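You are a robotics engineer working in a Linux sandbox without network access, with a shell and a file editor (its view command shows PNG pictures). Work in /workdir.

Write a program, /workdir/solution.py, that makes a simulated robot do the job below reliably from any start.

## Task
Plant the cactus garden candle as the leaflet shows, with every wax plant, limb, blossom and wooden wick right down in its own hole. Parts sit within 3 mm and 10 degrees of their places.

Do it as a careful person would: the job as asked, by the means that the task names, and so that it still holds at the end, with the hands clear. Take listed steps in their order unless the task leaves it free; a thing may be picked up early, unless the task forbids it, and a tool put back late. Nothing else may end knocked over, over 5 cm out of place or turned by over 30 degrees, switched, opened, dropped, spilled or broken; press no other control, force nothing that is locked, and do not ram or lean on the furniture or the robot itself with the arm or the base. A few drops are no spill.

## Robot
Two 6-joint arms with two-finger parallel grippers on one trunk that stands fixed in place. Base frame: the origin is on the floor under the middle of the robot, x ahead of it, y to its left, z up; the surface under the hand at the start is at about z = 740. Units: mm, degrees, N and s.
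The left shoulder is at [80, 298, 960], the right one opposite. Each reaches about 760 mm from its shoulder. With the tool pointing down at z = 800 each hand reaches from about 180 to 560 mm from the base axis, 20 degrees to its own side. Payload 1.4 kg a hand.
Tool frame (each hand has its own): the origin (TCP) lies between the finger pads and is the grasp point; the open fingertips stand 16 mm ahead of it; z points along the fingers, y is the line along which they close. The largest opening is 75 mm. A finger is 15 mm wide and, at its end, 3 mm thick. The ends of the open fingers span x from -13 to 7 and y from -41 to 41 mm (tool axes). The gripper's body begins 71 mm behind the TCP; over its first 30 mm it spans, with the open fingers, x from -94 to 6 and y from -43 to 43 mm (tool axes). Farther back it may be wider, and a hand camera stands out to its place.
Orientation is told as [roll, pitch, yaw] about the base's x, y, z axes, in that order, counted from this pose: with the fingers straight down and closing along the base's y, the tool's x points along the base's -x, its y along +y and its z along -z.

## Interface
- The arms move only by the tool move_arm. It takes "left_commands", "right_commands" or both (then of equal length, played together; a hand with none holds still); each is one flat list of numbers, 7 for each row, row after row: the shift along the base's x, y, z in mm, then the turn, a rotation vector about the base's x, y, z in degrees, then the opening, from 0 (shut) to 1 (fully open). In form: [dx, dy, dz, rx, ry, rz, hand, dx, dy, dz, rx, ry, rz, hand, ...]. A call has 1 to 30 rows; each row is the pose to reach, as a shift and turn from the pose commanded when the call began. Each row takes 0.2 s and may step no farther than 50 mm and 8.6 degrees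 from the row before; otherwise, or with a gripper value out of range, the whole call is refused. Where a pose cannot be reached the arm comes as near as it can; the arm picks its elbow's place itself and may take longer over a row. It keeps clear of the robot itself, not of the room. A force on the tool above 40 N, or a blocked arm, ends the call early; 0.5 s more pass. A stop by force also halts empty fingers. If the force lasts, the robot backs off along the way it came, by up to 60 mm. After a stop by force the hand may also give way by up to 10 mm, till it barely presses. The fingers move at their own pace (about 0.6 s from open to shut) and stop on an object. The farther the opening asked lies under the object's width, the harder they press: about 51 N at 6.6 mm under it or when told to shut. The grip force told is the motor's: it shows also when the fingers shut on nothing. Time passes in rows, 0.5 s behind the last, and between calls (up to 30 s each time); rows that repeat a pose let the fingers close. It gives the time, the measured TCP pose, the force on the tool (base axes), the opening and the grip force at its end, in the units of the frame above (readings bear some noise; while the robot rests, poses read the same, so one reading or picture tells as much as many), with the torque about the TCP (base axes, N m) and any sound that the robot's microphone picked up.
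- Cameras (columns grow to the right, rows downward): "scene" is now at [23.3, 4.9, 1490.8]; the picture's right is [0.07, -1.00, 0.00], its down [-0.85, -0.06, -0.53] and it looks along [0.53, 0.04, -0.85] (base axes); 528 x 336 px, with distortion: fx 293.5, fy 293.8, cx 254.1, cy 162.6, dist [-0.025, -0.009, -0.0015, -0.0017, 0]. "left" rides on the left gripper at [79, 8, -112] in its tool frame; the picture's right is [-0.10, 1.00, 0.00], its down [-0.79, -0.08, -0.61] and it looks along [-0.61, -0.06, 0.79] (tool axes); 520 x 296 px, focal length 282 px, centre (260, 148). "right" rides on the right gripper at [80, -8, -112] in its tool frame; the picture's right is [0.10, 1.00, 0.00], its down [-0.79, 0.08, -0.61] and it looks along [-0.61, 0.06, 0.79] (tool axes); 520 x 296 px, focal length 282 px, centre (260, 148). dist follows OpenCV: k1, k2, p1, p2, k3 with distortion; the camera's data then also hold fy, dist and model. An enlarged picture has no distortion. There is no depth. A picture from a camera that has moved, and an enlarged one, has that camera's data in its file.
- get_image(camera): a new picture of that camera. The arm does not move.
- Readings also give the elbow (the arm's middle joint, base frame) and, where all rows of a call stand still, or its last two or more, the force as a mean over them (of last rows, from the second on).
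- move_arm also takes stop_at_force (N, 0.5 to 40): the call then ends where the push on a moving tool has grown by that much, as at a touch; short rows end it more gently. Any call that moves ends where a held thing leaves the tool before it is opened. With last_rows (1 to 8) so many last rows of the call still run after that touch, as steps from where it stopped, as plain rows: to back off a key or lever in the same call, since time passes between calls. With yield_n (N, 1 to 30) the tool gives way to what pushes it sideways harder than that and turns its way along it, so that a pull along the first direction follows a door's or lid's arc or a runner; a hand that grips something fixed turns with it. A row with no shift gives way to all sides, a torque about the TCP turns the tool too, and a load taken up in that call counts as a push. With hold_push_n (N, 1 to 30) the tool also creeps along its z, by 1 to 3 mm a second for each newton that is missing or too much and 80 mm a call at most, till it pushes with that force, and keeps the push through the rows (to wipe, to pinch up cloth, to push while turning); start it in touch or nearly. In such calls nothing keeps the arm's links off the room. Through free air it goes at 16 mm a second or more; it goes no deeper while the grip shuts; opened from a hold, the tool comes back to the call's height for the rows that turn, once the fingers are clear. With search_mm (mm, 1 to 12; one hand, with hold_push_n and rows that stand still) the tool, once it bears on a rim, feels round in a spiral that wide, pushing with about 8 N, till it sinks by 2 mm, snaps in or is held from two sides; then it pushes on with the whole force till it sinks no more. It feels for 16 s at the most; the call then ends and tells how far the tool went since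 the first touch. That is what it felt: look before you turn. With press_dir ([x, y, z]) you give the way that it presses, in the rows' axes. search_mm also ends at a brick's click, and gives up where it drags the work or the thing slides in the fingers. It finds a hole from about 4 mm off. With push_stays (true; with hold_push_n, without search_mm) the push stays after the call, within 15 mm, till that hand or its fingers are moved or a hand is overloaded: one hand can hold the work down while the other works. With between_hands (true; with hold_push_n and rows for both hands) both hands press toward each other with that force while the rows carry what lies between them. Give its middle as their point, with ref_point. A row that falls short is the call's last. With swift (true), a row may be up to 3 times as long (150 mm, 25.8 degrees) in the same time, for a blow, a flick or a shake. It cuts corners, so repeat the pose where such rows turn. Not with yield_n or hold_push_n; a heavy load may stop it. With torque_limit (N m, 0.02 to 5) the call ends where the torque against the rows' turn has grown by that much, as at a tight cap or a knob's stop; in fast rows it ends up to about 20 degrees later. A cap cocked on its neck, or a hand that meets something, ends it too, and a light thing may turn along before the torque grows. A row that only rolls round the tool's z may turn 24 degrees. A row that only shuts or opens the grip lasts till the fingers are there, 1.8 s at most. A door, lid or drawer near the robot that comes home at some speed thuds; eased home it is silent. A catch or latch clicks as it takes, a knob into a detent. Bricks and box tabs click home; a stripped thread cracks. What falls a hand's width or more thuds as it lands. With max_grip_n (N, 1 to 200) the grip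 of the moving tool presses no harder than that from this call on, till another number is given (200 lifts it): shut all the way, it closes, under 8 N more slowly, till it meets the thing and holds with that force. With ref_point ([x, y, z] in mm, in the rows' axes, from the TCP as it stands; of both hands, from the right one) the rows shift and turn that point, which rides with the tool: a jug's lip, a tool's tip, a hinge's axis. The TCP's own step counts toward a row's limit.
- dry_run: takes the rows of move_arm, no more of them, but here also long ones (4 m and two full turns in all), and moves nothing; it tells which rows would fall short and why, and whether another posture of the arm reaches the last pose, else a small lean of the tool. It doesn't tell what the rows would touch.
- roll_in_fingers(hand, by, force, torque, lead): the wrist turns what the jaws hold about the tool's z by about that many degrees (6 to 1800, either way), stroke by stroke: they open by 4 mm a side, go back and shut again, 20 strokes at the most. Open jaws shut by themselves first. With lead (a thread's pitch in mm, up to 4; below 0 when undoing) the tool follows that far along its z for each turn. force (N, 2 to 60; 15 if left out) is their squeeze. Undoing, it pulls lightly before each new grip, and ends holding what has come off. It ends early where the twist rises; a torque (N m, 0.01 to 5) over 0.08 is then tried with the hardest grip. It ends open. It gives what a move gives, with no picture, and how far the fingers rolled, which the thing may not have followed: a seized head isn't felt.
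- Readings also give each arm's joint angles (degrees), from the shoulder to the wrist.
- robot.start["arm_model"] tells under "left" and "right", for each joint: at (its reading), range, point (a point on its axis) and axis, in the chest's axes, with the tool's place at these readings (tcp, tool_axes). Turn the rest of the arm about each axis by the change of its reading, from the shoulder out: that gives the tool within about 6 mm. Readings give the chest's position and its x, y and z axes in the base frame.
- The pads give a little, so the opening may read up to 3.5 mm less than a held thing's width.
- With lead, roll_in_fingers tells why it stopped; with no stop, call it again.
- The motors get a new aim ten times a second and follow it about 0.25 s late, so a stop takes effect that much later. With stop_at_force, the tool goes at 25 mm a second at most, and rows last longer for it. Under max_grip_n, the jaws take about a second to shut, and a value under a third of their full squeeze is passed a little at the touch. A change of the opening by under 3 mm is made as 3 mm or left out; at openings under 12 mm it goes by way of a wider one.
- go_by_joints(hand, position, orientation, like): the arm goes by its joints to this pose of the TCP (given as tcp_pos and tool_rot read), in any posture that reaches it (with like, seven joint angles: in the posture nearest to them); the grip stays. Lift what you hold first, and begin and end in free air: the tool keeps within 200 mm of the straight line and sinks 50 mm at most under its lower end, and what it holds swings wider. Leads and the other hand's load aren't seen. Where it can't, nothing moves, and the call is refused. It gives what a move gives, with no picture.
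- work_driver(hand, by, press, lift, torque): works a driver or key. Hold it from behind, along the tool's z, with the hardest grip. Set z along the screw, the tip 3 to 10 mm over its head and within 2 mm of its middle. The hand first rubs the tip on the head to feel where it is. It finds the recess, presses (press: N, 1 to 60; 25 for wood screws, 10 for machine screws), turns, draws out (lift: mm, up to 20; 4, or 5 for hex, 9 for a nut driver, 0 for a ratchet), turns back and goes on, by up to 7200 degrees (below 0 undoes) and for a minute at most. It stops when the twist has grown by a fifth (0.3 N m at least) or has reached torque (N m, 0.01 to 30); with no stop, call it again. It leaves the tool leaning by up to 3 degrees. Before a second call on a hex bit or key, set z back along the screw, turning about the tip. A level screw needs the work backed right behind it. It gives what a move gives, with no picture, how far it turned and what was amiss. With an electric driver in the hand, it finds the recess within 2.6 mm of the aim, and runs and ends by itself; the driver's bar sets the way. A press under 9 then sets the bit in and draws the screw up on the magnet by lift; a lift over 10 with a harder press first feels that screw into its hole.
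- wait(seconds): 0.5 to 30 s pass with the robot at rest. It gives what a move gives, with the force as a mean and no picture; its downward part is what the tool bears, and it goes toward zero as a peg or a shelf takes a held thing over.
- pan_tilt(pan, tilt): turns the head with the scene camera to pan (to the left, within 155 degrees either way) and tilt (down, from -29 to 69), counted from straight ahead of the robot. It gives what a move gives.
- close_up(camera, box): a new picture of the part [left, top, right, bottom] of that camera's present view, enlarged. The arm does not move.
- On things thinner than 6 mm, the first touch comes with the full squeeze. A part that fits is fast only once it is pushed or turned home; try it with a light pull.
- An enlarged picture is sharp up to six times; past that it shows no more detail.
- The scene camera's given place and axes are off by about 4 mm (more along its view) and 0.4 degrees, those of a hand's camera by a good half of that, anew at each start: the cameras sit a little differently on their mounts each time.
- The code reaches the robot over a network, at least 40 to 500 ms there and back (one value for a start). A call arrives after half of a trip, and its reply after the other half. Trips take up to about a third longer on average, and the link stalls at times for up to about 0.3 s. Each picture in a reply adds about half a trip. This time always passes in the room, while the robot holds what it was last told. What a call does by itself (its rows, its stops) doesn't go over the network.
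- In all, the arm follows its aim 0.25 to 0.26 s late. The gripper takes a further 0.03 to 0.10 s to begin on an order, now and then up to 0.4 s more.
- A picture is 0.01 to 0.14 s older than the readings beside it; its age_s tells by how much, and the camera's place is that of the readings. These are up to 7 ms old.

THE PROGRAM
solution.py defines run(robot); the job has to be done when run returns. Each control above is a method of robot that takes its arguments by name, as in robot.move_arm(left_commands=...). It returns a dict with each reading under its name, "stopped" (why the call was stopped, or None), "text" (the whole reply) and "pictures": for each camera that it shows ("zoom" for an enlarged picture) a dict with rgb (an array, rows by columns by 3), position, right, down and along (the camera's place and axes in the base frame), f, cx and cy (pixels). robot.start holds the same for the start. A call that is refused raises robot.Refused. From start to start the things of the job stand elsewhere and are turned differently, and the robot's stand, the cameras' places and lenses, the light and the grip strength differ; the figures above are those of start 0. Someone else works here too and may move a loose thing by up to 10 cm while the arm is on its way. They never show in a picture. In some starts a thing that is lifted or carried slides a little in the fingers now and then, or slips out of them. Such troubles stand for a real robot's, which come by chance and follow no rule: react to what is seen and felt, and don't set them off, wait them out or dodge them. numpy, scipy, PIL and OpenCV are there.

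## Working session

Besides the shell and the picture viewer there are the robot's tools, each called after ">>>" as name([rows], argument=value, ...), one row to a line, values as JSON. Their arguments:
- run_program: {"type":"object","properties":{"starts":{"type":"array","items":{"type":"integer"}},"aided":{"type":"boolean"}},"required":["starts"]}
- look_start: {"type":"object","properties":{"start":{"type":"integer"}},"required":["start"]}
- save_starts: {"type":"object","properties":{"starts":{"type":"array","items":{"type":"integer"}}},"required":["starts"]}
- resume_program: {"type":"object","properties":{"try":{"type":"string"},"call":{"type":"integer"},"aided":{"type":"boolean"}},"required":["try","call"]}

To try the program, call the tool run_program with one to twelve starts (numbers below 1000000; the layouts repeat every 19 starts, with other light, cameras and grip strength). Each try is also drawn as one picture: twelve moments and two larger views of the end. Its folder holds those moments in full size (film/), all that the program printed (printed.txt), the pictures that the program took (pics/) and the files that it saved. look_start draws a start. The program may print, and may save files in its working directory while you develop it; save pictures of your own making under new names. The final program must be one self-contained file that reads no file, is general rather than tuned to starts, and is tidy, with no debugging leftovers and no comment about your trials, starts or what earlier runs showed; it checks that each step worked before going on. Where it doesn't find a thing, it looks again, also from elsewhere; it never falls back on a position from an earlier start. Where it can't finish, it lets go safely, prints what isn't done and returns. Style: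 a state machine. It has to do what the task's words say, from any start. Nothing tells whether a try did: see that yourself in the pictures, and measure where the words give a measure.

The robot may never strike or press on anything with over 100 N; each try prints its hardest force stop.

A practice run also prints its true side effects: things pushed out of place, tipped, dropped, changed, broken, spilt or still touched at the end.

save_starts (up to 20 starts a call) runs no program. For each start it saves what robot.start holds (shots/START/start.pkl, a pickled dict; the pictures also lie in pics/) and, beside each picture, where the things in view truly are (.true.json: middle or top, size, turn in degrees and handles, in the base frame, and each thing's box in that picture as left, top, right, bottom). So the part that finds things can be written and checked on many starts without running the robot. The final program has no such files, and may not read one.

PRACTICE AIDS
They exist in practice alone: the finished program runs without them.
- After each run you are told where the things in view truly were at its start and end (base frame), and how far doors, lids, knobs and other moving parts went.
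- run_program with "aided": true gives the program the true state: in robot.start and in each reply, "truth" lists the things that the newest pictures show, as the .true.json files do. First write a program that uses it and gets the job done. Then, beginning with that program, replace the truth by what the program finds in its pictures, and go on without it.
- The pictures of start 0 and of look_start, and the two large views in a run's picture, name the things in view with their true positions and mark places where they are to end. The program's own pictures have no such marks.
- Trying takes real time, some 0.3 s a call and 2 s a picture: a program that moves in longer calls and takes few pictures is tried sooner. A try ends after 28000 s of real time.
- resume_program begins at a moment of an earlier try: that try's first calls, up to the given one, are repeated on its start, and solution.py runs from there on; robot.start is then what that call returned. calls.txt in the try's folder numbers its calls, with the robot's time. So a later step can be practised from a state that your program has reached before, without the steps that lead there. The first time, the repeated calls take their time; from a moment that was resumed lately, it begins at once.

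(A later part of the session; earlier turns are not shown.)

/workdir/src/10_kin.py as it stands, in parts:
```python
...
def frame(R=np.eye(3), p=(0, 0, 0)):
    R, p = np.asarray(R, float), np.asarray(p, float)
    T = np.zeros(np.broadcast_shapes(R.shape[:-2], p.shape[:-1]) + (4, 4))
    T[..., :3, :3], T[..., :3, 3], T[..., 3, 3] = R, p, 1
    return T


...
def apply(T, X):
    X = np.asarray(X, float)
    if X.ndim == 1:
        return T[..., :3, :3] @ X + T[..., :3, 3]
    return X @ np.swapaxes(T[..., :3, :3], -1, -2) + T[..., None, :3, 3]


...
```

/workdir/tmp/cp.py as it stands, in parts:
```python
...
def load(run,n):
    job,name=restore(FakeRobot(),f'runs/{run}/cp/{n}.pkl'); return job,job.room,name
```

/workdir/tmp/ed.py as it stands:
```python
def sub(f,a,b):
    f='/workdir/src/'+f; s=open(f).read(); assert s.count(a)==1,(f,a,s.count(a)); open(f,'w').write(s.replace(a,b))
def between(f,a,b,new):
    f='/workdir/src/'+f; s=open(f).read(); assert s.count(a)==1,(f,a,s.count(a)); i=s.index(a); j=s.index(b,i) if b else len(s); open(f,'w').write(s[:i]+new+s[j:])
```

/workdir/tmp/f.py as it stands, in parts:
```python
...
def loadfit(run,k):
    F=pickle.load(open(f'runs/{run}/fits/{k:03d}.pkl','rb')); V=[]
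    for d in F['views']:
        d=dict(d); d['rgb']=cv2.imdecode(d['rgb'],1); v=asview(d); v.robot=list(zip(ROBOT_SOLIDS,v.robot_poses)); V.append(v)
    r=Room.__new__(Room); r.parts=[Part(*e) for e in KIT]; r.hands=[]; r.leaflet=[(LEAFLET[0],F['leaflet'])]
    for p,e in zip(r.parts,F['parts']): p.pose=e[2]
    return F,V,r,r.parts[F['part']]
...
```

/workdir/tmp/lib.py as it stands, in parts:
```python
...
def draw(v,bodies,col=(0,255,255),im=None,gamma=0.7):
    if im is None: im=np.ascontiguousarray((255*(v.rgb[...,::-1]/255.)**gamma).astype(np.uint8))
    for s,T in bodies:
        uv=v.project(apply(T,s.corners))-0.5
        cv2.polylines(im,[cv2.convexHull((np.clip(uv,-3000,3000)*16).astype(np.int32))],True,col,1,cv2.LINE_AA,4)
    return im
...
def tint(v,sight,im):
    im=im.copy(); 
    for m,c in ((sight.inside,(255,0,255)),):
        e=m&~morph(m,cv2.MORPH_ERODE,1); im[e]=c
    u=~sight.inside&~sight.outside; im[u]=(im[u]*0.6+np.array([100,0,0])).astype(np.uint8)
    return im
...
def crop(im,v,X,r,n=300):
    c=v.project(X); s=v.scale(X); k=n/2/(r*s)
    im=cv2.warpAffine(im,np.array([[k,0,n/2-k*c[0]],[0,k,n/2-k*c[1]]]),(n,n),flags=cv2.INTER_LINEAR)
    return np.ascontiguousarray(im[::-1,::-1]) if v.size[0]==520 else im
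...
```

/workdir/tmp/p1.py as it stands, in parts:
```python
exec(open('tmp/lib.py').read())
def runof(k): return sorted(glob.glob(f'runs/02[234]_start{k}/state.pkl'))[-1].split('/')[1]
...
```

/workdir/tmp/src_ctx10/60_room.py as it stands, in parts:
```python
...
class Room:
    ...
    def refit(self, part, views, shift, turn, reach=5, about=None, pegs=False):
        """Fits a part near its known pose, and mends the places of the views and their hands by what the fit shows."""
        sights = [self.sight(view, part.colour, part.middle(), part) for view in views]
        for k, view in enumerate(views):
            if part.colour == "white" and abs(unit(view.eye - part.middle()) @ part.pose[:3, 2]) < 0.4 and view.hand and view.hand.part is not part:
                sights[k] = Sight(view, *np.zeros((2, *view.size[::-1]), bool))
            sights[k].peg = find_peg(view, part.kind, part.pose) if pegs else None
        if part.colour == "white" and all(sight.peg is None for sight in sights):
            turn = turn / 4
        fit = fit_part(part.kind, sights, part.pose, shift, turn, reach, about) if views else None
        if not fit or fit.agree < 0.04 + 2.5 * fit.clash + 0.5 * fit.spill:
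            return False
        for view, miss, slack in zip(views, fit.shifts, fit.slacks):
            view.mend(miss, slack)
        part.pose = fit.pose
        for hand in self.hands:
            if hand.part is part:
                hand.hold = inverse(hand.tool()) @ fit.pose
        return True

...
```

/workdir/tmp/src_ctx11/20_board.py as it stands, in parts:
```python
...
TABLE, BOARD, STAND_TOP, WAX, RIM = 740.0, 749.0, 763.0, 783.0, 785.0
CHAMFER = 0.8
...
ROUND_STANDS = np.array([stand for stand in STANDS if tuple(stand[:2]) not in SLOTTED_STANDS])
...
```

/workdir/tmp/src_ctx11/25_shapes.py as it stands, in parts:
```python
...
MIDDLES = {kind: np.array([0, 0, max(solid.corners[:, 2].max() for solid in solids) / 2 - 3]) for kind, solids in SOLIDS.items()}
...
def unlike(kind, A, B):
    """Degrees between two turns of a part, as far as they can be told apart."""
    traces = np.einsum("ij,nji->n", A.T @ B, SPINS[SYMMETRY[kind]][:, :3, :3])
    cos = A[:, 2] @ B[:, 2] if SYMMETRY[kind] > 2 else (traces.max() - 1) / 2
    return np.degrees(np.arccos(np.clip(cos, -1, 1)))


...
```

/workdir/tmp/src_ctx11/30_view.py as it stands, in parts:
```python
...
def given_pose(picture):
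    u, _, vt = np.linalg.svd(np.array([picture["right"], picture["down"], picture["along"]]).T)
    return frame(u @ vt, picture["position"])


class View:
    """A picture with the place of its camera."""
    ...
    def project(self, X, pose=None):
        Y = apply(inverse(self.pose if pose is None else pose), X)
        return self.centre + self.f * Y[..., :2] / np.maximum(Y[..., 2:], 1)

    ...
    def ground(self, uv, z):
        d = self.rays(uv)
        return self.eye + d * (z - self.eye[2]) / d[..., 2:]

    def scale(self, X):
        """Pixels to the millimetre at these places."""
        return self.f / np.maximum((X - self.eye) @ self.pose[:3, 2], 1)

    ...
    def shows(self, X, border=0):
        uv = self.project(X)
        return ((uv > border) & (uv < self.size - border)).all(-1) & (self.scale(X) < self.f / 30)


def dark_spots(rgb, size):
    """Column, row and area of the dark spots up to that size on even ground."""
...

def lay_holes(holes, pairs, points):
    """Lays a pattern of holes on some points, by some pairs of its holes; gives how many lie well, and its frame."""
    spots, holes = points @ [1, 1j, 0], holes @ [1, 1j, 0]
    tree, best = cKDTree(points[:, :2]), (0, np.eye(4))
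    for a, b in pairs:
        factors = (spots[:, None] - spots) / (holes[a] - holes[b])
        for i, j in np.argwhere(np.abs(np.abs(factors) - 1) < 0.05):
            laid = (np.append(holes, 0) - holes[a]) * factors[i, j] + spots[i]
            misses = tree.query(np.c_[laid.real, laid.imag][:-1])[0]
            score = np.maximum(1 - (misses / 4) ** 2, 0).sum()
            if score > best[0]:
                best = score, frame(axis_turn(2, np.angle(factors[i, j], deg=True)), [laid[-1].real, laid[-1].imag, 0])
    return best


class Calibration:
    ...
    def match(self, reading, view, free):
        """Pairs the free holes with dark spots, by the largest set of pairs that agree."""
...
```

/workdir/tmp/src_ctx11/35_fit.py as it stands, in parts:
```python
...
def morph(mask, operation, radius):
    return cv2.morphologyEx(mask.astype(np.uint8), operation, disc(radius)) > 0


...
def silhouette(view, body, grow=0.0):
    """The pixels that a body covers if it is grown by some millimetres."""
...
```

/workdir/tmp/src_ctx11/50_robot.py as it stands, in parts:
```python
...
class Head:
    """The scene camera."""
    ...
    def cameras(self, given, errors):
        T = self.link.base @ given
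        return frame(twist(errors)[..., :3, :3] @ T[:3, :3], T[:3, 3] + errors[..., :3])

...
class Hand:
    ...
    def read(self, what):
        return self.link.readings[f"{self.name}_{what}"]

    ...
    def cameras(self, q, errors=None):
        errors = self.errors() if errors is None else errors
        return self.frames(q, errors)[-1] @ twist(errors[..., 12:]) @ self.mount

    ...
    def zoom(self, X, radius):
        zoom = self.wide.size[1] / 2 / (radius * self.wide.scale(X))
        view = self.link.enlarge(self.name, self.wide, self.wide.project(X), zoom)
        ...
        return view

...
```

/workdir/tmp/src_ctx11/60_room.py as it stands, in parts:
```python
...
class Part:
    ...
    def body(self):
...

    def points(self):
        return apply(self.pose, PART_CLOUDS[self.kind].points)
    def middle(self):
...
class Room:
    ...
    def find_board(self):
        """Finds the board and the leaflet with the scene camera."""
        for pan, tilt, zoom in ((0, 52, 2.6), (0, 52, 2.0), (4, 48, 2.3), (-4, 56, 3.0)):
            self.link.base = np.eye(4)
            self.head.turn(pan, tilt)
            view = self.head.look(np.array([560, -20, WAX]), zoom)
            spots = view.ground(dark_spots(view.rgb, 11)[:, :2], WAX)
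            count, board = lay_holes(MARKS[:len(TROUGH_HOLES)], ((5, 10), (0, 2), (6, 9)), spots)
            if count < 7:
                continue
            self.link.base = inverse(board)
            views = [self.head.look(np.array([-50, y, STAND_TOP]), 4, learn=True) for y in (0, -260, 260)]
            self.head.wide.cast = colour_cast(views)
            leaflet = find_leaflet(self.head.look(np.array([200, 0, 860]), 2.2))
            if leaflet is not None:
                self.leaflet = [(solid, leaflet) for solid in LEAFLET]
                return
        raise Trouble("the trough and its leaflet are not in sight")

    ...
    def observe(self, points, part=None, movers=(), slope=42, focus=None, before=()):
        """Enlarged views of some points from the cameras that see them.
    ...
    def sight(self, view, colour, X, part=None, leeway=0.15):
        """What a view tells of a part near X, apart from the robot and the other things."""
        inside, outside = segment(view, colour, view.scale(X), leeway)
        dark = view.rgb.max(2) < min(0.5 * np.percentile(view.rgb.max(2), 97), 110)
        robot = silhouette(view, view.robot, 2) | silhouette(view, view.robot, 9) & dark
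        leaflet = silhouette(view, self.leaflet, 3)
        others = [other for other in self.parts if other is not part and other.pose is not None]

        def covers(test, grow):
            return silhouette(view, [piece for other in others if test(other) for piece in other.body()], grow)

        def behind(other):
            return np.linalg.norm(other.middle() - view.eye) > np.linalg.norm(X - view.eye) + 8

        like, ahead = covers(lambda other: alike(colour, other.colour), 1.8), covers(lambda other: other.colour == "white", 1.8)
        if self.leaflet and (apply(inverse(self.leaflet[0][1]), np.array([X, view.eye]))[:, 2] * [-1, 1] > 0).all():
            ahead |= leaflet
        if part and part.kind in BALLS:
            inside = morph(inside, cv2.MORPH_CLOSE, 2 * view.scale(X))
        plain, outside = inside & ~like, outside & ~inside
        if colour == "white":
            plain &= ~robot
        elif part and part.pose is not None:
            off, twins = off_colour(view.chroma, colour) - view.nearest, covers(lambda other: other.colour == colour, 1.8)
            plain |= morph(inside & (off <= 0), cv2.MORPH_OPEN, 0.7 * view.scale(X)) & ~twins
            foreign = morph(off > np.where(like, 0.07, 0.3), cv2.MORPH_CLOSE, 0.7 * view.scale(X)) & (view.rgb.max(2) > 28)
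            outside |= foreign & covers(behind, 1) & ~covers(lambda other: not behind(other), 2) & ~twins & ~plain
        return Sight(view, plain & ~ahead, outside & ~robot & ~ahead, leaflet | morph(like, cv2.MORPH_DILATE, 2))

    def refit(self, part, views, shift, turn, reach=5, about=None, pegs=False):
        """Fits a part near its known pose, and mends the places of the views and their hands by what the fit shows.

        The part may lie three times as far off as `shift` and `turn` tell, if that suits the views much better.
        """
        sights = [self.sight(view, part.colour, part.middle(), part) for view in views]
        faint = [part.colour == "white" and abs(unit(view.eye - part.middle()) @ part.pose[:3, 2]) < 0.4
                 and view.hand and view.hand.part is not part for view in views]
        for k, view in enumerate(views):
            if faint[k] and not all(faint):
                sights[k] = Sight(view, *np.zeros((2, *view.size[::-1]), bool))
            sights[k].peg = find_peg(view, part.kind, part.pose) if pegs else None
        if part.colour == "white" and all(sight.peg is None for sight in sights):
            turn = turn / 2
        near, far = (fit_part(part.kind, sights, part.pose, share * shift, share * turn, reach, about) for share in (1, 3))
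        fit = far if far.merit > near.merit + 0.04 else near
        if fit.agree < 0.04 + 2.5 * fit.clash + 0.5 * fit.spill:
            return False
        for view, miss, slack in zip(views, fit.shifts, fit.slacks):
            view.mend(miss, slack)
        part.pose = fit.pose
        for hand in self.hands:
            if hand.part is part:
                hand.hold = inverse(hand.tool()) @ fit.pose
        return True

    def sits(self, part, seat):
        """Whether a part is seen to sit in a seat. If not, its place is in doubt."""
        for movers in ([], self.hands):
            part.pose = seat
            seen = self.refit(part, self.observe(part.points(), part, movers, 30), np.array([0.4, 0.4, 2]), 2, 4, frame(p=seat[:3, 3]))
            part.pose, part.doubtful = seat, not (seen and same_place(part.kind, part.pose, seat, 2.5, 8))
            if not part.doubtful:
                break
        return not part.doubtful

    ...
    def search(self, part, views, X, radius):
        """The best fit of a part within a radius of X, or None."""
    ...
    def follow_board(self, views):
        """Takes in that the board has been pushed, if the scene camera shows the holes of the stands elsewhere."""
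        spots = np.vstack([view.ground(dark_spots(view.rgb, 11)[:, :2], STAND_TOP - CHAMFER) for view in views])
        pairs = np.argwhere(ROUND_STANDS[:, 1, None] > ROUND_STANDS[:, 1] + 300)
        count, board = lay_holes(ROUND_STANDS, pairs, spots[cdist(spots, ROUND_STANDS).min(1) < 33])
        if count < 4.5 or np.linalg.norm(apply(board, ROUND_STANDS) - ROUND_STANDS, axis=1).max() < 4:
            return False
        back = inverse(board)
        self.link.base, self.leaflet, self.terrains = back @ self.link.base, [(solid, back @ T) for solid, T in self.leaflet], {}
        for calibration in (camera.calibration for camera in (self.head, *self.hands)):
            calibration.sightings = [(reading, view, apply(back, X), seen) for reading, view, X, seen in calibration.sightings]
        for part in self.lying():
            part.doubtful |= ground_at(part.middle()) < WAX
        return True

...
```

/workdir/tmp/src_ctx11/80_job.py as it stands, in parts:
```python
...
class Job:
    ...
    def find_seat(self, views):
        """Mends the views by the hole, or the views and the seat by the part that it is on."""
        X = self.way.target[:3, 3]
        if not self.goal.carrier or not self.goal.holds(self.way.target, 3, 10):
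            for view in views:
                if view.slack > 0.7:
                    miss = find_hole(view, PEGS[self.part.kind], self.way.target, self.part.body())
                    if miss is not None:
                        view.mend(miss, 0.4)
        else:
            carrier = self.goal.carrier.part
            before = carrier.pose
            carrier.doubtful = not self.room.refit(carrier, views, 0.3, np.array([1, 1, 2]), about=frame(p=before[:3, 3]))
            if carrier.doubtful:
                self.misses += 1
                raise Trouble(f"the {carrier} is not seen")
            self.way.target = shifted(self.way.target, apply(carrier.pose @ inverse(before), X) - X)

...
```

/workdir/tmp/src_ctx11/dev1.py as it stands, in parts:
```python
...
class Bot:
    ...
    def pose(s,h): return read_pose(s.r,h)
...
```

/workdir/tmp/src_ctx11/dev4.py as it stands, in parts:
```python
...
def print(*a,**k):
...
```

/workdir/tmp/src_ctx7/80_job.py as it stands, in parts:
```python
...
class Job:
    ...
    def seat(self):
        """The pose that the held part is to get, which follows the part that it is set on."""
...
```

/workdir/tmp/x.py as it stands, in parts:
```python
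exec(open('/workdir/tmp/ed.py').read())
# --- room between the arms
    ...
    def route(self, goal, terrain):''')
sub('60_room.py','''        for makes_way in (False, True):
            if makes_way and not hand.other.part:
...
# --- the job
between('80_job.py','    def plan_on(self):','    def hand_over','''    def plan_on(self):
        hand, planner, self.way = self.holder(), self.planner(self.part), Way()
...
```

View /workdir/tmp/o.png

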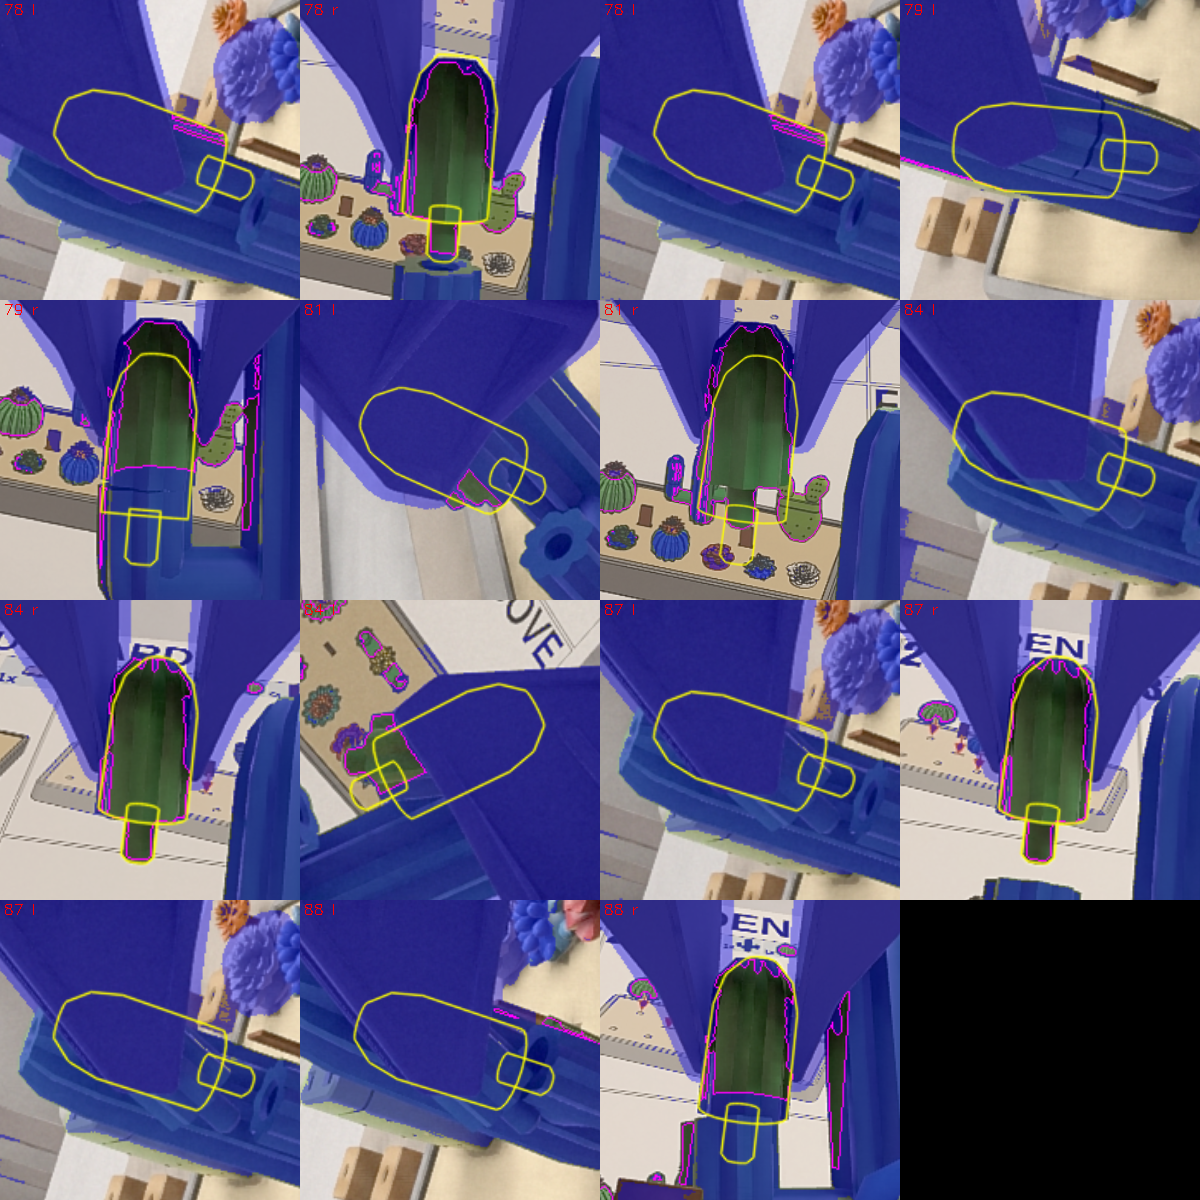

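```bash
cd /workdir && python3 - <<'E'
exec(open('/workdir/tmp/ed.py').read())
sub('60_room.py','''            inside = morph(inside, cv2.MORPH_CLOSE, 2 * view.scale(X))''','''            inside = morph(inside, cv2.MORPH_CLOSE, 5 * view.scale(X))''')
sub('60_room.py','''            outside |= foreign & covers(behind, 1) & ~covers(lambda other: not behind(other), 2) & ~twins & ~plain''',
'''            foreign &= ~silhouette(view, part.body()[:1], 3.5)
            outside |= foreign & covers(behind, 1) & ~covers(lambda other: not behind(other), 2) & ~twins & ~plain''')
E
cat > tmp/ev.py <<'E'
# recompute near/far fits of saved refits: python3 tmp/ev.py out.pkl run...
exec(open('tmp/f.py').read().split("if __name__")[0])
def states(run):
    S={}; st=None
    for l in open(f'runs/{run}/trace.txt'):
        m=re.match(r'([a-z_]+) @(\d+)',l)
        if m: st=(m[1],int(m[2]))
        m=re.search(r'refit#(\d+)',l)
        if m: S[int(m[1])]=st
    return S
class H:
    def __init__(s,name,part): s.name,s.part,s.wide=name,part,None
_fp=fit_part; GOT=[]
def fit_part(*a,**k):
    GOT.append(_fp(*a,**k)); return GOT[-1]
def redo(run,k,state):
    F,V,r,p=loadfit(run,k); p.pose=F['before']
    for v in V:
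        if v.hand: v.hand=H(v.hand,p if state in('insert','line_up','check_hold') and np.linalg.norm(v.eye-p.pose[:3,3])<175 else None)
    del GOT[:]; ok=r.refit(p,V,*F['args'],**F['kw'])
    return dict(run=run,k=k,state=state,kind=p.kind,colour=p.colour,before=F['before'],old=F['after'],oldok=F['ok'],ok=ok,after=p.pose,n=len(V),fits=[dict(f.__dict__) for f in GOT],args=F['args'])
if __name__=='__main__':
    out=[]; pat=__import__('os').environ.get('ONLY','.')
    for run in sys.argv[2:]:
        for k,(st,call) in states(run).items():
            if re.search(pat,st): out.append(dict(redo(run,k,st),call=call))
        pickle.dump(out,open(sys.argv[1],'wb'))
E
export OMP_NUM_THREADS=1; time (python3 tmp/ev.py tmp/evA.pkl 038_start{58,60,62,63,65} 037_start{0,1,3,6,8} & python3 tmp/ev.py tmp/evB.pkl 038_start{67,69,70,72,75} 037_start{10,13,14,15,16}; wait)
```

```text
real	4m11.124s
user	8m9.627s
sys	0m2.912s
```

```bash
cd /workdir && cat > tmp/ev2.py <<'E'
exec(open('tmp/lib.py').read())
E=sum((pickle.load(open(f,'rb')) for f in ('tmp/evA.pkl','tmp/evB.pkl')),[])
thr=float(sys.argv[2]) if len(sys.argv)>2 else 0.04
print(len(E))
for e in E:
    if not re.search(sys.argv[1],e['state']): continue
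    n,f=e['fits'][-2:]
    d=np.linalg.norm(n['pose'][:3,3]-f['pose'][:3,3]); a=unlike(e['kind'],n['pose'][:3,:3],f['pose'][:3,:3])
    if f['merit']>n['merit']+thr and (d>1.5 or a>4):
        mv=lambda x:'%.1fmm %2.0f°'%(np.linalg.norm(x['pose'][:3,3]-e['before'][:3,3]),unlike(e['kind'],x['pose'][:3,:3],e['before'][:3,:3]))
        print(e['run'][1:].replace('_start','/'),e['k'],e['state'][:6],e['colour'][:3],e['kind'][:9],'v%d'%e['n'],'| near a%.2f c%.2f s%.2f m%.2f'%(n['agree'],n['clash'],n['spill'],n['merit']),mv(n),'| far a%.2f c%.2f s%.2f m%.2f'%(f['agree'],f['clash'],f['spill'],f['merit']),mv(f))
E
python3 tmp/ev2.py 'release|inspect|insert'; python3 tmp/ev2.py 'line_up|check_hold|pick|hand_over'
```

```text
1997
38/58 66 insert whi pale rose v2 | near a0.08 c0.00 s0.01 m0.07 2.4mm  0° | far a0.12 c0.00 s0.00 m0.11 10.4mm  1°
38/58 79 insert gre arm v2 | near a0.06 c0.00 s0.00 m0.06 0.8mm  0° | far a0.14 c0.00 s0.00 m0.13 7.4mm 14°
38/58 90 releas gre arm v2 | near a0.00 c0.05 s0.00 m-0.34 8.8mm  5° | far a0.00 c0.02 s0.00 m-0.13 15.8mm 27°
38/58 108 releas gre arm v3 | near a0.01 c0.51 s0.08 m-1.55 3.0mm  3° | far a0.03 c0.47 s0.09 m-1.38 5.7mm  9°
38/58 109 releas gre arm v2 | near a0.09 c0.49 s0.14 m-1.53 8.2mm  3° | far a0.10 c0.31 s0.14 m-0.99 15.2mm  7°
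38/58 133 releas lim small pad v2 | near a0.56 c0.00 s0.00 m0.54 0.6mm  3° | far a0.59 c0.00 s0.00 m0.59 2.3mm 11°
38/60 49 releas pur leafy ros v2 | near a0.86 c0.01 s0.00 m0.84 0.6mm  1° | far a0.89 c0.00 s0.00 m0.89 2.0mm  2°
38/63 137 insert yel blossom v2 | near a0.07 c0.00 s0.00 m0.07 1.0mm  1° | far a0.12 c0.00 s0.00 m0.12 3.8mm  9°
38/65 55 insert red rose v1 | near a0.19 c0.00 s0.00 m0.19 0.4mm  1° | far a0.24 c0.00 s0.00 m0.24 1.2mm  5°
37/1 39 releas lim small pad v2 | near a0.54 c0.02 s0.00 m0.49 0.8mm  2° | far a0.55 c0.00 s0.00 m0.55 2.1mm  4°
37/3 39 inspec lim large pad v2 | near a0.40 c0.05 s0.01 m0.26 1.7mm  5° | far a0.50 c0.00 s0.01 m0.48 5.3mm 13°
37/3 40 inspec lim large pad v2 | near a0.58 c0.03 s0.00 m0.48 1.2mm  3° | far a0.67 c0.00 s0.00 m0.66 2.6mm  5°
37/6 44 inspec lim large pad v1 | near a0.66 c0.02 s0.00 m0.60 1.2mm  3° | far a0.70 c0.02 s0.00 m0.66 0.9mm  7°
37/8 42 inspec lim large pad v1 | near a0.54 c0.02 s0.00 m0.50 0.5mm  2° | far a0.58 c0.00 s0.00 m0.58 2.0mm  5°
38/67 54 insert blu plump ros v2 | near a0.08 c0.00 s0.00 m0.08 0.7mm  2° | far a0.12 c0.00 s0.00 m0.12 1.1mm  6°
38/67 149 inspec lim small pad v2 | near a0.58 c0.00 s0.00 m0.54 1.1mm  7° | far a0.59 c0.00 s0.00 m0.59 2.1mm 10°
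38/67 150 inspec lim small pad v2 | near a0.58 c0.00 s0.01 m0.52 1.2mm  7° | far a0.58 c0.00 s0.01 m0.57 2.5mm 10°
38/72 135 inspec bro wick v1 | near a0.57 c0.00 s0.00 m0.57 0.5mm  2° | far a0.62 c0.00 s0.00 m0.62 1.6mm  6°
38/75 25 releas lim large pad v2 | near a0.77 c0.03 s0.02 m0.70 0.3mm  5° | far a0.84 c0.00 s0.03 m0.83 0.9mm 10°
37/14 44 inspec lim large pad v2 | near a0.38 c0.04 s0.00 m0.26 1.4mm  3° | far a0.47 c0.00 s0.02 m0.45 4.5mm 10°
1997
38/58 31 pick tea small bar v2 | near a0.55 c0.03 s0.00 m0.47 0.5mm  2° | far a0.59 c0.00 s0.00 m0.59 0.6mm 11°
38/58 99 line_u gre trunk v2 | near a0.22 c0.31 s0.03 m-0.79 0.4mm  8° | far a0.24 c0.28 s0.02 m-0.59 2.5mm 10°
38/58 111 check_ lim small pad v2 | near a0.39 c0.03 s0.00 m0.24 3.7mm  7° | far a0.57 c0.00 s0.00 m0.54 5.4mm 14°
38/60 34 check_ tea small bar v1 | near a0.38 c0.04 s0.03 m0.27 0.5mm  1° | far a0.44 c0.03 s0.00 m0.36 1.7mm 10°
38/60 35 hand_o tea small bar v3 | near a0.36 c0.00 s0.04 m0.30 5.1mm  2° | far a0.38 c0.00 s0.00 m0.37 5.2mm  9°
38/60 36 check_ tea small bar v3 | near a0.28 c0.01 s0.00 m0.25 0.9mm  3° | far a0.33 c0.00 s0.00 m0.31 2.1mm 13°
38/63 109 line_u lim large pad v2 | near a0.52 c0.02 s0.00 m0.46 0.1mm  6° | far a0.52 c0.00 s0.00 m0.52 0.5mm 10°
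38/63 133 check_ yel blossom v2 | near a0.18 c0.02 s0.10 m0.07 2.6mm  5° | far a0.31 c0.00 s0.00 m0.29 6.0mm 25°
38/63 140 hand_o yel blossom v3 | near a0.19 c0.00 s0.01 m0.18 2.4mm  7° | far a0.26 c0.00 s0.00 m0.26 2.9mm 18°
38/65 43 pick gre plump ros v1 | near a0.52 c0.05 s0.00 m0.40 0.7mm  2° | far a0.67 c0.00 s0.00 m0.67 3.5mm  7°
37/0 29 line_u lim small pad v3 | near a0.22 c0.00 s0.00 m0.18 5.8mm  3° | far a0.24 c0.01 s0.00 m0.22 6.1mm  8°
37/3 32 line_u lim small pad v4 | near a0.47 c0.00 s0.00 m0.47 2.0mm  5° | far a0.54 c0.00 s0.00 m0.52 1.8mm 15°
37/6 37 line_u lim small pad v3 | near a0.17 c0.03 s0.00 m-0.05 7.6mm  7° | far a0.31 c0.00 s0.00 m0.22 8.3mm 22°
37/8 1 check_ gre trunk v1 | near a0.68 c0.00 s0.05 m0.55 2.4mm 10° | far a0.73 c0.00 s0.01 m0.70 2.4mm 12°
38/69 10 pick gre trunk v1 | near a0.75 c0.00 s0.00 m0.74 2.7mm  1° | far a0.79 c0.00 s0.00 m0.79 6.6mm  2°
38/70 0 pick gre large bar v2 | near a0.25 c0.20 s0.01 m-0.34 1.1mm  2° | far a0.28 c0.19 s0.02 m-0.24 3.5mm  7°
38/70 1 pick gre large bar v1 | near a0.24 c0.15 s0.00 m-0.21 3.5mm  1° | far a0.39 c0.06 s0.00 m0.23 5.8mm  5°
38/70 2 pick gre large bar v2 | near a0.41 c0.15 s0.00 m-0.05 1.7mm  1° | far a0.44 c0.12 s0.00 m0.11 3.3mm  2°
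38/70 13 pick gre trunk v1 | near a0.43 c0.06 s0.00 m0.28 2.2mm  1° | far a0.54 c0.04 s0.00 m0.45 5.8mm  2°
38/70 26 line_u lim large pad v3 | near a0.57 c0.03 s0.00 m0.51 0.3mm  6° | far a0.59 c0.02 s0.00 m0.55 0.2mm 11°
38/70 27 line_u lim large pad v3 | near a0.56 c0.00 s0.00 m0.54 1.6mm  7° | far a0.60 c0.00 s0.00 m0.59 1.5mm 12°
38/70 28 line_u lim large pad v3 | near a0.55 c0.03 s0.00 m0.46 0.2mm  6° | far a0.60 c0.00 s0.00 m0.58 0.4mm 10°
38/72 52 check_ red rose v1 | near a0.34 c0.01 s0.00 m0.27 5.4mm  7° | far a0.38 c0.00 s0.00 m0.38 6.9mm  9°
38/72 98 check_ lim small pad v2 | near a0.31 c0.01 s0.00 m0.24 4.5mm  2° | far a0.32 c0.00 s0.00 m0.31 6.7mm  4°
38/72 102 check_ lim small pad v3 | near a0.25 c0.00 s0.01 m0.24 6.1mm  3° | far a0.34 c0.00 s0.00 m0.33 8.9mm 11°
38/75 10 pick gre trunk v1 | near a0.68 c0.00 s0.00 m0.68 2.3mm  1° | far a0.74 c0.00 s0.00 m0.74 5.9mm  2°
37/10 32 check_ lim small pad v2 | near a0.22 c0.00 s0.02 m0.21 2.9mm  1° | far a0.34 c0.00 s0.00 m0.33 6.4mm 10°
37/14 1 check_ gre trunk v2 | near a0.34 c0.00 s0.00 m0.26 1.5mm  7° | far a0.34 c0.00 s0.00 m0.34 3.8mm  8°
37/14 22 check_ lim small pad v1 | near a0.19 c0.00 s0.00 m0.19 2.9mm  1° | far a0.40 c0.01 s0.00 m0.37 8.9mm  9°
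37/16 22 check_ lim small pad v1 | near a0.21 c0.02 s0.04 m0.12 4.2mm  5° | far a0.27 c0.00 s0.00 m0.26 4.9mm 14°
37/16 28 pick lim small pad v1 | near a0.84 c0.00 s0.00 m0.84 0.4mm  0° | far a0.88 c0.00 s0.00 m0.88 2.3mm  1°
```

```bash
cd /workdir && cat src/28_terrain.py | sed -n 1,142p | grep -n -A22 "^def hidden"; ls runs/038_start58/pics/*.png | sed 's/.*\///' | sort -n | awk 'NR>=630 && NR<=638' ; python3 - <<'E'
import json,glob
for f in sorted(glob.glob('/workdir/runs/038_start58/pics/*zoom.json'),key=lambda s:int(s.split('/')[-1].split('_')[0])):
    n=int(f.split('/')[-1].split('_')[0])
    if 1195<n<1235:
        d=json.load(open(f)); print(n,{k:d[k] for k in d if k in('f','position','t','time','cx','cy')})
E
```

```text
49:def hidden(X, eye, heights=GROUND, body=()):
50-    """Which points the ground or a body hides from an eye."""
51-    ray = np.asarray(eye) - X
52-    way = X[..., None, :] + unit(ray)[..., None, :] * np.arange(2, 110, 3.0)[:, None]
53-    found = (way[..., 2] < ground_at(way, heights) - 0.5).any(-1)
54-    for solid, pose in body:
55-        planes = solid.planes @ inverse(pose)
56-        slope = ray @ planes[:, :3].T + 1e-9
57-        share = -(X @ planes[:, :3].T + planes[:, 3]) / slope
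58-        found |= np.where(slope < 0, share, 0).max(-1).clip(0) < np.where(slope > 0, share, 1).min(-1).clip(None, 1)
59-    return found
60-
61-
62-class Cloud:
63-    """Points on the skin of some solids, each with the number of the margin that it needs at the least."""
64-
65-    def __init__(self, solids, spacing, margin):
66-        shares = np.array([(a, b, 12 - a - b) for a in range(13) for b in range(13 - a)]) / 12
67-        X = np.vstack([solid.corners for solid in solids] + [(shares @ solid.faces).reshape(-1, 3) for solid in solids])
68-        tree, covered, kept = cKDTree(X), np.zeros(len(X), bool), []
69-        for k, radius in enumerate(spacing(X) + np.zeros(len(X))):
70-            if not covered[k]:
71-                kept.append(k)
1361_right.png
1362_zoom.png
1368_zoom.png
1369_zoom.png
1370_zoom.png
1375_left.png
1376_zoom.png
1377_right.png
1378_zoom.png
1198 {'position': [498.0, 171.2, 920.1], 'f': 783.0, 'cx': 301.9, 'cy': 368.5}
1210 {'position': [684.5, 226.4, 895.7], 'f': 805.6, 'cx': 224.1, 'cy': 134.9}
1212 {'position': [511.3, -8.2, 811.6], 'f': 425.0, 'cx': 255.0, 'cy': 207.2}
1213 {'position': [685.6, 225.9, 895.1], 'f': 829.7, 'cx': 223.1, 'cy': 130.9}
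1225 {'position': [685.9, 225.7, 895.1], 'f': 913.6, 'cx': 246.9, 'cy': 144.0}
1227 {'position': [514.5, -5.7, 797.9], 'f': 476.4, 'cx': 258.1, 'cy': 199.0}
1230 {'position': [685.9, 225.6, 895.0], 'f': 1116.7, 'cx': 238.4, 'cy': 139.1}
1232 {'position': [477.0, 1.2, 806.3], 'f': 712.8, 'cx': 263.7, 'cy': 291.7}
```

```bash
cd /workdir && export OMP_NUM_THREADS=1 && cat > tmp/a2.py <<'E'
exec(open('tmp/lib.py').read())
import json
S=pickle.load(open('runs/038_start58/cp/1299.pkl','rb'))
class L: base=S['base']
h=Head.__new__(Head); h.link=L
ims=[];spots=[]
for n in (1368,1369,1370):
    d=json.load(open(f'runs/038_start58/pics/{n}_zoom.json')); d['rgb']=cv2.imread(f'runs/038_start58/pics/{n}_zoom.png')[...,::-1]
    v=View(d,h.cameras(given_pose(d),S['headcal']['errors']))
    s=dark_spots(v.rgb,11); im=cv2.resize(np.ascontiguousarray(v.rgb[...,::-1]),None,fx=2,fy=2)
    for u in s: cv2.circle(im,(int(2*u[0]),int(2*u[1])),7,(0,0,255),1)
    for u in v.project(ROUND_STANDS): cv2.drawMarker(im,(int(2*u[0]),int(2*u[1])),(255,0,0),0,6)
    ims.append(im); spots.append(v.ground(s[:,:2],STAND_TOP-CHAMFER))
spots=np.vstack(spots); D=cdist(ROUND_STANDS,spots)
for a,d in zip(ROUND_STANDS,D): print(a,(spots[d<33]-a)[:,:2].round(1).tolist())
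cv2.imwrite('tmp/o.png',np.vstack([ims[0],ims[2]]))
E
python3 tmp/a2.py
```

```text
[ 40. 200. 763.] [[-0.1, -0.0], [-18.0, -2.0], [-0.2, -0.1], [-18.7, -2.2]]
[  40. -275.  763.] [[-13.9, 9.1], [-0.1, -0.1], [-15.0, 8.7], [-0.2, -0.0]]
[ 40. 350. 763.] [[-0.2, -0.1], [-17.7, -5.8], [-16.6, -5.5], [-0.1, 0.0]]
[  40. -350.  763.] [[-13.0, 10.6], [-0.2, -0.0], [-13.3, 10.6], [-0.2, -0.2]]
[ -55. -200.  763.] [[5.6, -1.8], [-12.3, 8.6], [-12.6, 7.9], [5.4, -2.8]]
[ -55. -275.  763.] [[-12.7, 9.3], [-0.1, 0.0], [-13.0, 9.2], [-0.2, -0.1]]
[-55. 350. 763.] [[-15.1, -6.4], [-0.2, -0.1]]
[ -55. -350.  763.] [[-0.0, -0.1], [-12.1, 11.5], [-0.2, -0.2]]
[-150.  200.  763.] [[-15.8, -2.3], [0.0, -0.1], [-15.7, -2.2], [0.1, 0.0]]
[-150. -200.  763.] [[-12.7, 8.9], [-11.8, 9.9]]
[-150.  275.  763.] [[-14.6, -4.6], [-0.1, -0.1], [-14.4, -4.5], [-0.0, 0.0]]
[-150.  350.  763.] [[-14.2, -6.3], [-0.1, -0.1]]
```

View /workdir/tmp/o.png

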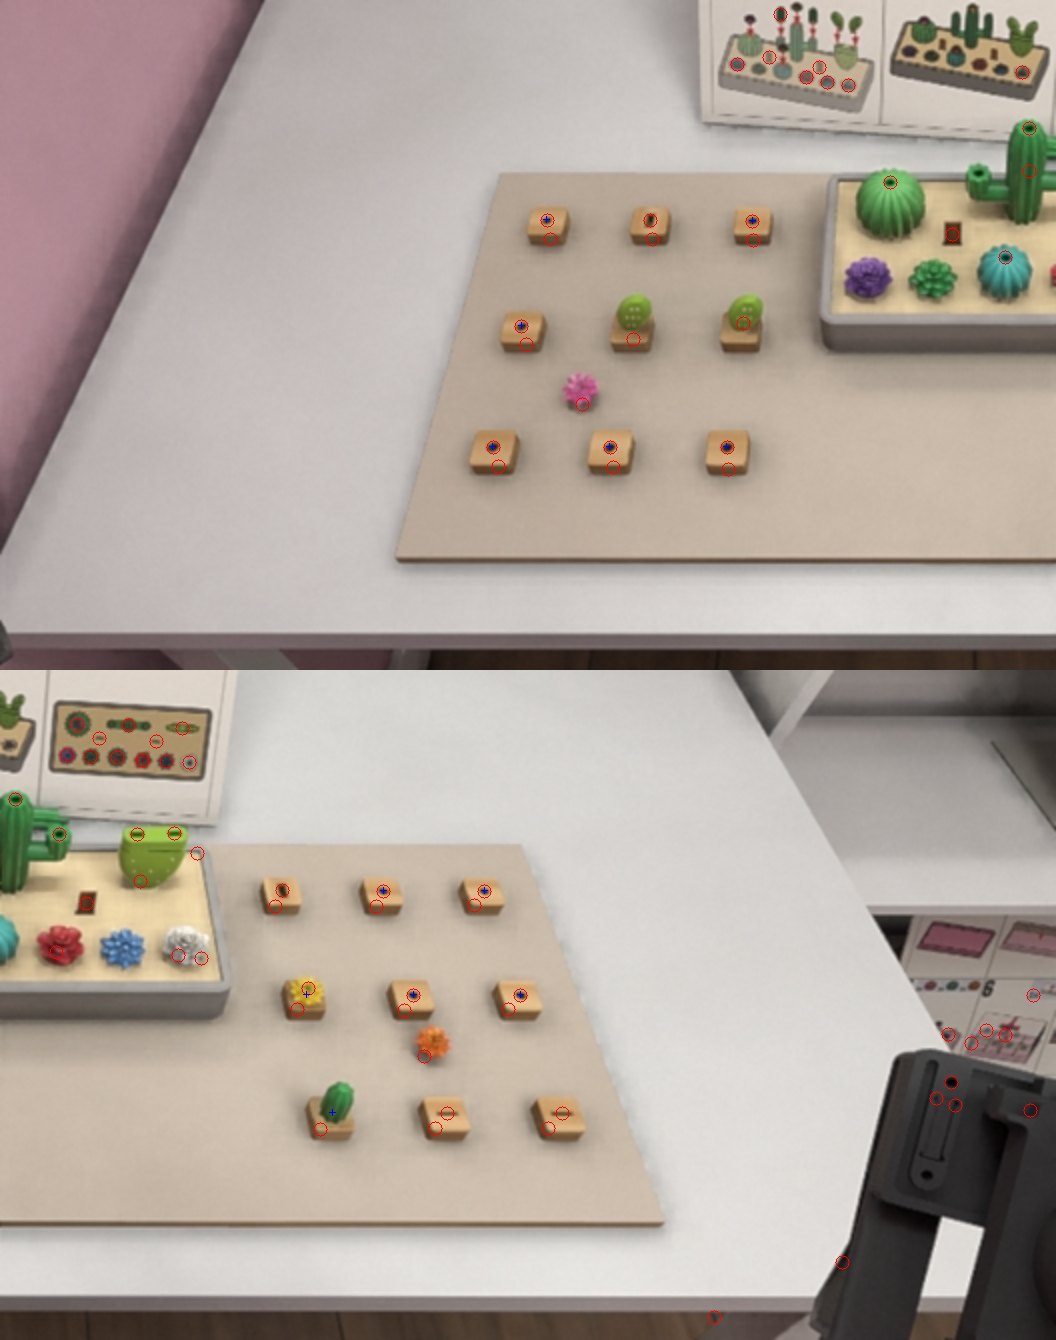

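```bash
cd /workdir && python3 - <<'E'
exec(open('/workdir/tmp/ed.py').read())
sub('30_view.py','def lay_holes(holes, pairs, points):','def lay_holes(holes, pairs, points, stretch):')
sub('30_view.py','np.abs(np.abs(factors) - 1) < 0.05','np.abs(np.abs(factors) - 1) < stretch')
sub('60_room.py','((5, 10), (0, 2), (6, 9)), spots)','((5, 10), (0, 2), (6, 9)), spots, 0.05)')
sub('60_room.py','''        pairs = np.argwhere(ROUND_STANDS[:, 1, None] > ROUND_STANDS[:, 1] + 300)
        count, board = lay_holes(ROUND_STANDS, pairs, spots[cdist(spots, ROUND_STANDS).min(1) < 33])
        if count < 4.5 or np.linalg.norm(apply(board, ROUND_STANDS) - ROUND_STANDS, axis=1).max() < 4:
            return False
''','''        misses, pairs = cdist(spots, ROUND_STANDS), np.argwhere(ROUND_STANDS[:, 1, None] > ROUND_STANDS[:, 1] + 300)
        count, board = lay_holes(ROUND_STANDS, pairs, spots[misses.min(1) < 33], 0.006)
        if count < 4.5 + (misses < 3).any(0).sum() / 2 or np.linalg.norm(apply(board, ROUND_STANDS) - ROUND_STANDS, axis=1).max() < 4:
            return False
''')
between('60_room.py','    def refit(self','        sights = [self.sight(view, part.colour, part.middle(), part)','''    def refit(self, part, views, shift, turn, reach=5, about=None, pegs=False, loose=True):
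        """Fits a part near its known pose, and mends the places of the views and their hands by what the fit shows.

        A loose part may lie three times as far off as `shift` and `turn` tell, if the views clearly show that.
        """
''')
sub('60_room.py','''        near, far = (fit_part(part.kind, sights, part.pose, share * shift, share * turn, reach, about) for share in (1, 3))
        fit = far if far.merit > near.merit + 0.04 else near
''','''        fit = fit_part(part.kind, sights, part.pose, shift, turn, reach, about)
        if loose:
            far = fit_part(part.kind, sights, part.pose, 3 * shift, 3 * turn, reach, about)
            fit = far if far.merit > max(fit.merit + 0.04, 0.2) else fit
''')
sub('60_room.py','''            seen = self.refit(part, self.observe(part.points(), part, movers, 30), np.array([0.4, 0.4, 2]), 2, 4, frame(p=seat[:3, 3]))
''','''            views = self.observe(part.points(), part, movers, 30)
            seen = self.refit(part, views, np.array([0.4, 0.4, 2]), 2, 4, frame(p=seat[:3, 3]), loose=False)
''')
sub('80_job.py','''about=frame(p=before[:3, 3]))''','''about=frame(p=before[:3, 3]), loose=False)''')
E
grep -n -A8 "def refit" src/60_room.py | head -14
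export OMP_NUM_THREADS=1; cat > tmp/a3.py <<'E'
exec(open('tmp/f.py').read().split("if __name__")[0])
ims=[]
for k in (1,3):
    F,V,r,p=loadfit('038_start70',k); v=V[0]; X=apply(F['after'],MIDDLES[p.kind]); p.pose=F['before']
    s=r.sight(v,p.colour,p.middle(),p)
    ims.append(crop(draw(v,[]),v,X,36,400)); ims.append(crop(tint(v,s,draw(v,[])),v,X,36,400))
    c=v.chroma; g=np.dstack([np.clip(128-c.imag*200,0,255),np.clip(128-c.real*200,0,255),0*c.real]).astype(np.uint8); ims.append(crop(g,v,X,36,400))
    u=v.project(X).astype(int); sc=v.scale(X)
    print([ (round(d),np.round(c[int(u[1]+d*sc),u[0]],2),v.rgb[int(u[1]+d*sc),u[0]].tolist()) for d in np.arange(14,30,2.)])
cv2.imwrite('tmp/o.png',np.vstack([np.hstack(ims[:3]),np.hstack(ims[3:])]))
E
python3 tmp/a3.py
```

```text
200:    def refit(self, part, views, shift, turn, reach=5, about=None, pegs=False, loose=True):
201-        """Fits a part near its known pose, and mends the places of the views and their hands by what the fit shows.
202-
203-        A loose part may lie three times as far off as `shift` and `turn` tell, if the views clearly show that.
204-        """
205-        sights = [self.sight(view, part.colour, part.middle(), part) for view in views]
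206-        faint = [part.colour == "white" and abs(unit(view.eye - part.middle()) @ part.pose[:3, 2]) < 0.4
207-                 and view.hand and view.hand.part is not part for view in views]
208-        for k, view in enumerate(views):
[(14, np.complex64(-0.4-0.55j), [36, 56, 33]), (16, np.complex64(-0.44-0.57j), [32, 54, 30]), (18, np.complex64(-0.44-0.54j), [37, 62, 37]), (20, np.complex64(-0.36-0.5j), [41, 62, 38]), (22, np.complex64(-0.29-0.45j), [47, 66, 42]), (24, np.complex64(-0.21-0.34j), [58, 75, 54]), (26, np.complex64(-0.04-0.12j), [130, 141, 130]), (28, np.complex64(0.02-0.03j), [195, 199, 199])]
[(14, np.complex64(-0.32-0.39j), [56, 81, 57]), (16, np.complex64(-0.38-0.46j), [43, 69, 43]), (18, np.complex64(-0.47-0.57j), [32, 55, 31]), (20, np.complex64(-0.44-0.58j), [27, 47, 25]), (22, np.complex64(-0.31-0.42j), [32, 48, 31]), (24, np.complex64(-0.05-0.15j), [70, 78, 68]), (26, np.complex64(0.04-0.06j), [123, 123, 122]), (28, np.complex64(0.03-0.06j), [132, 133, 130])]
```

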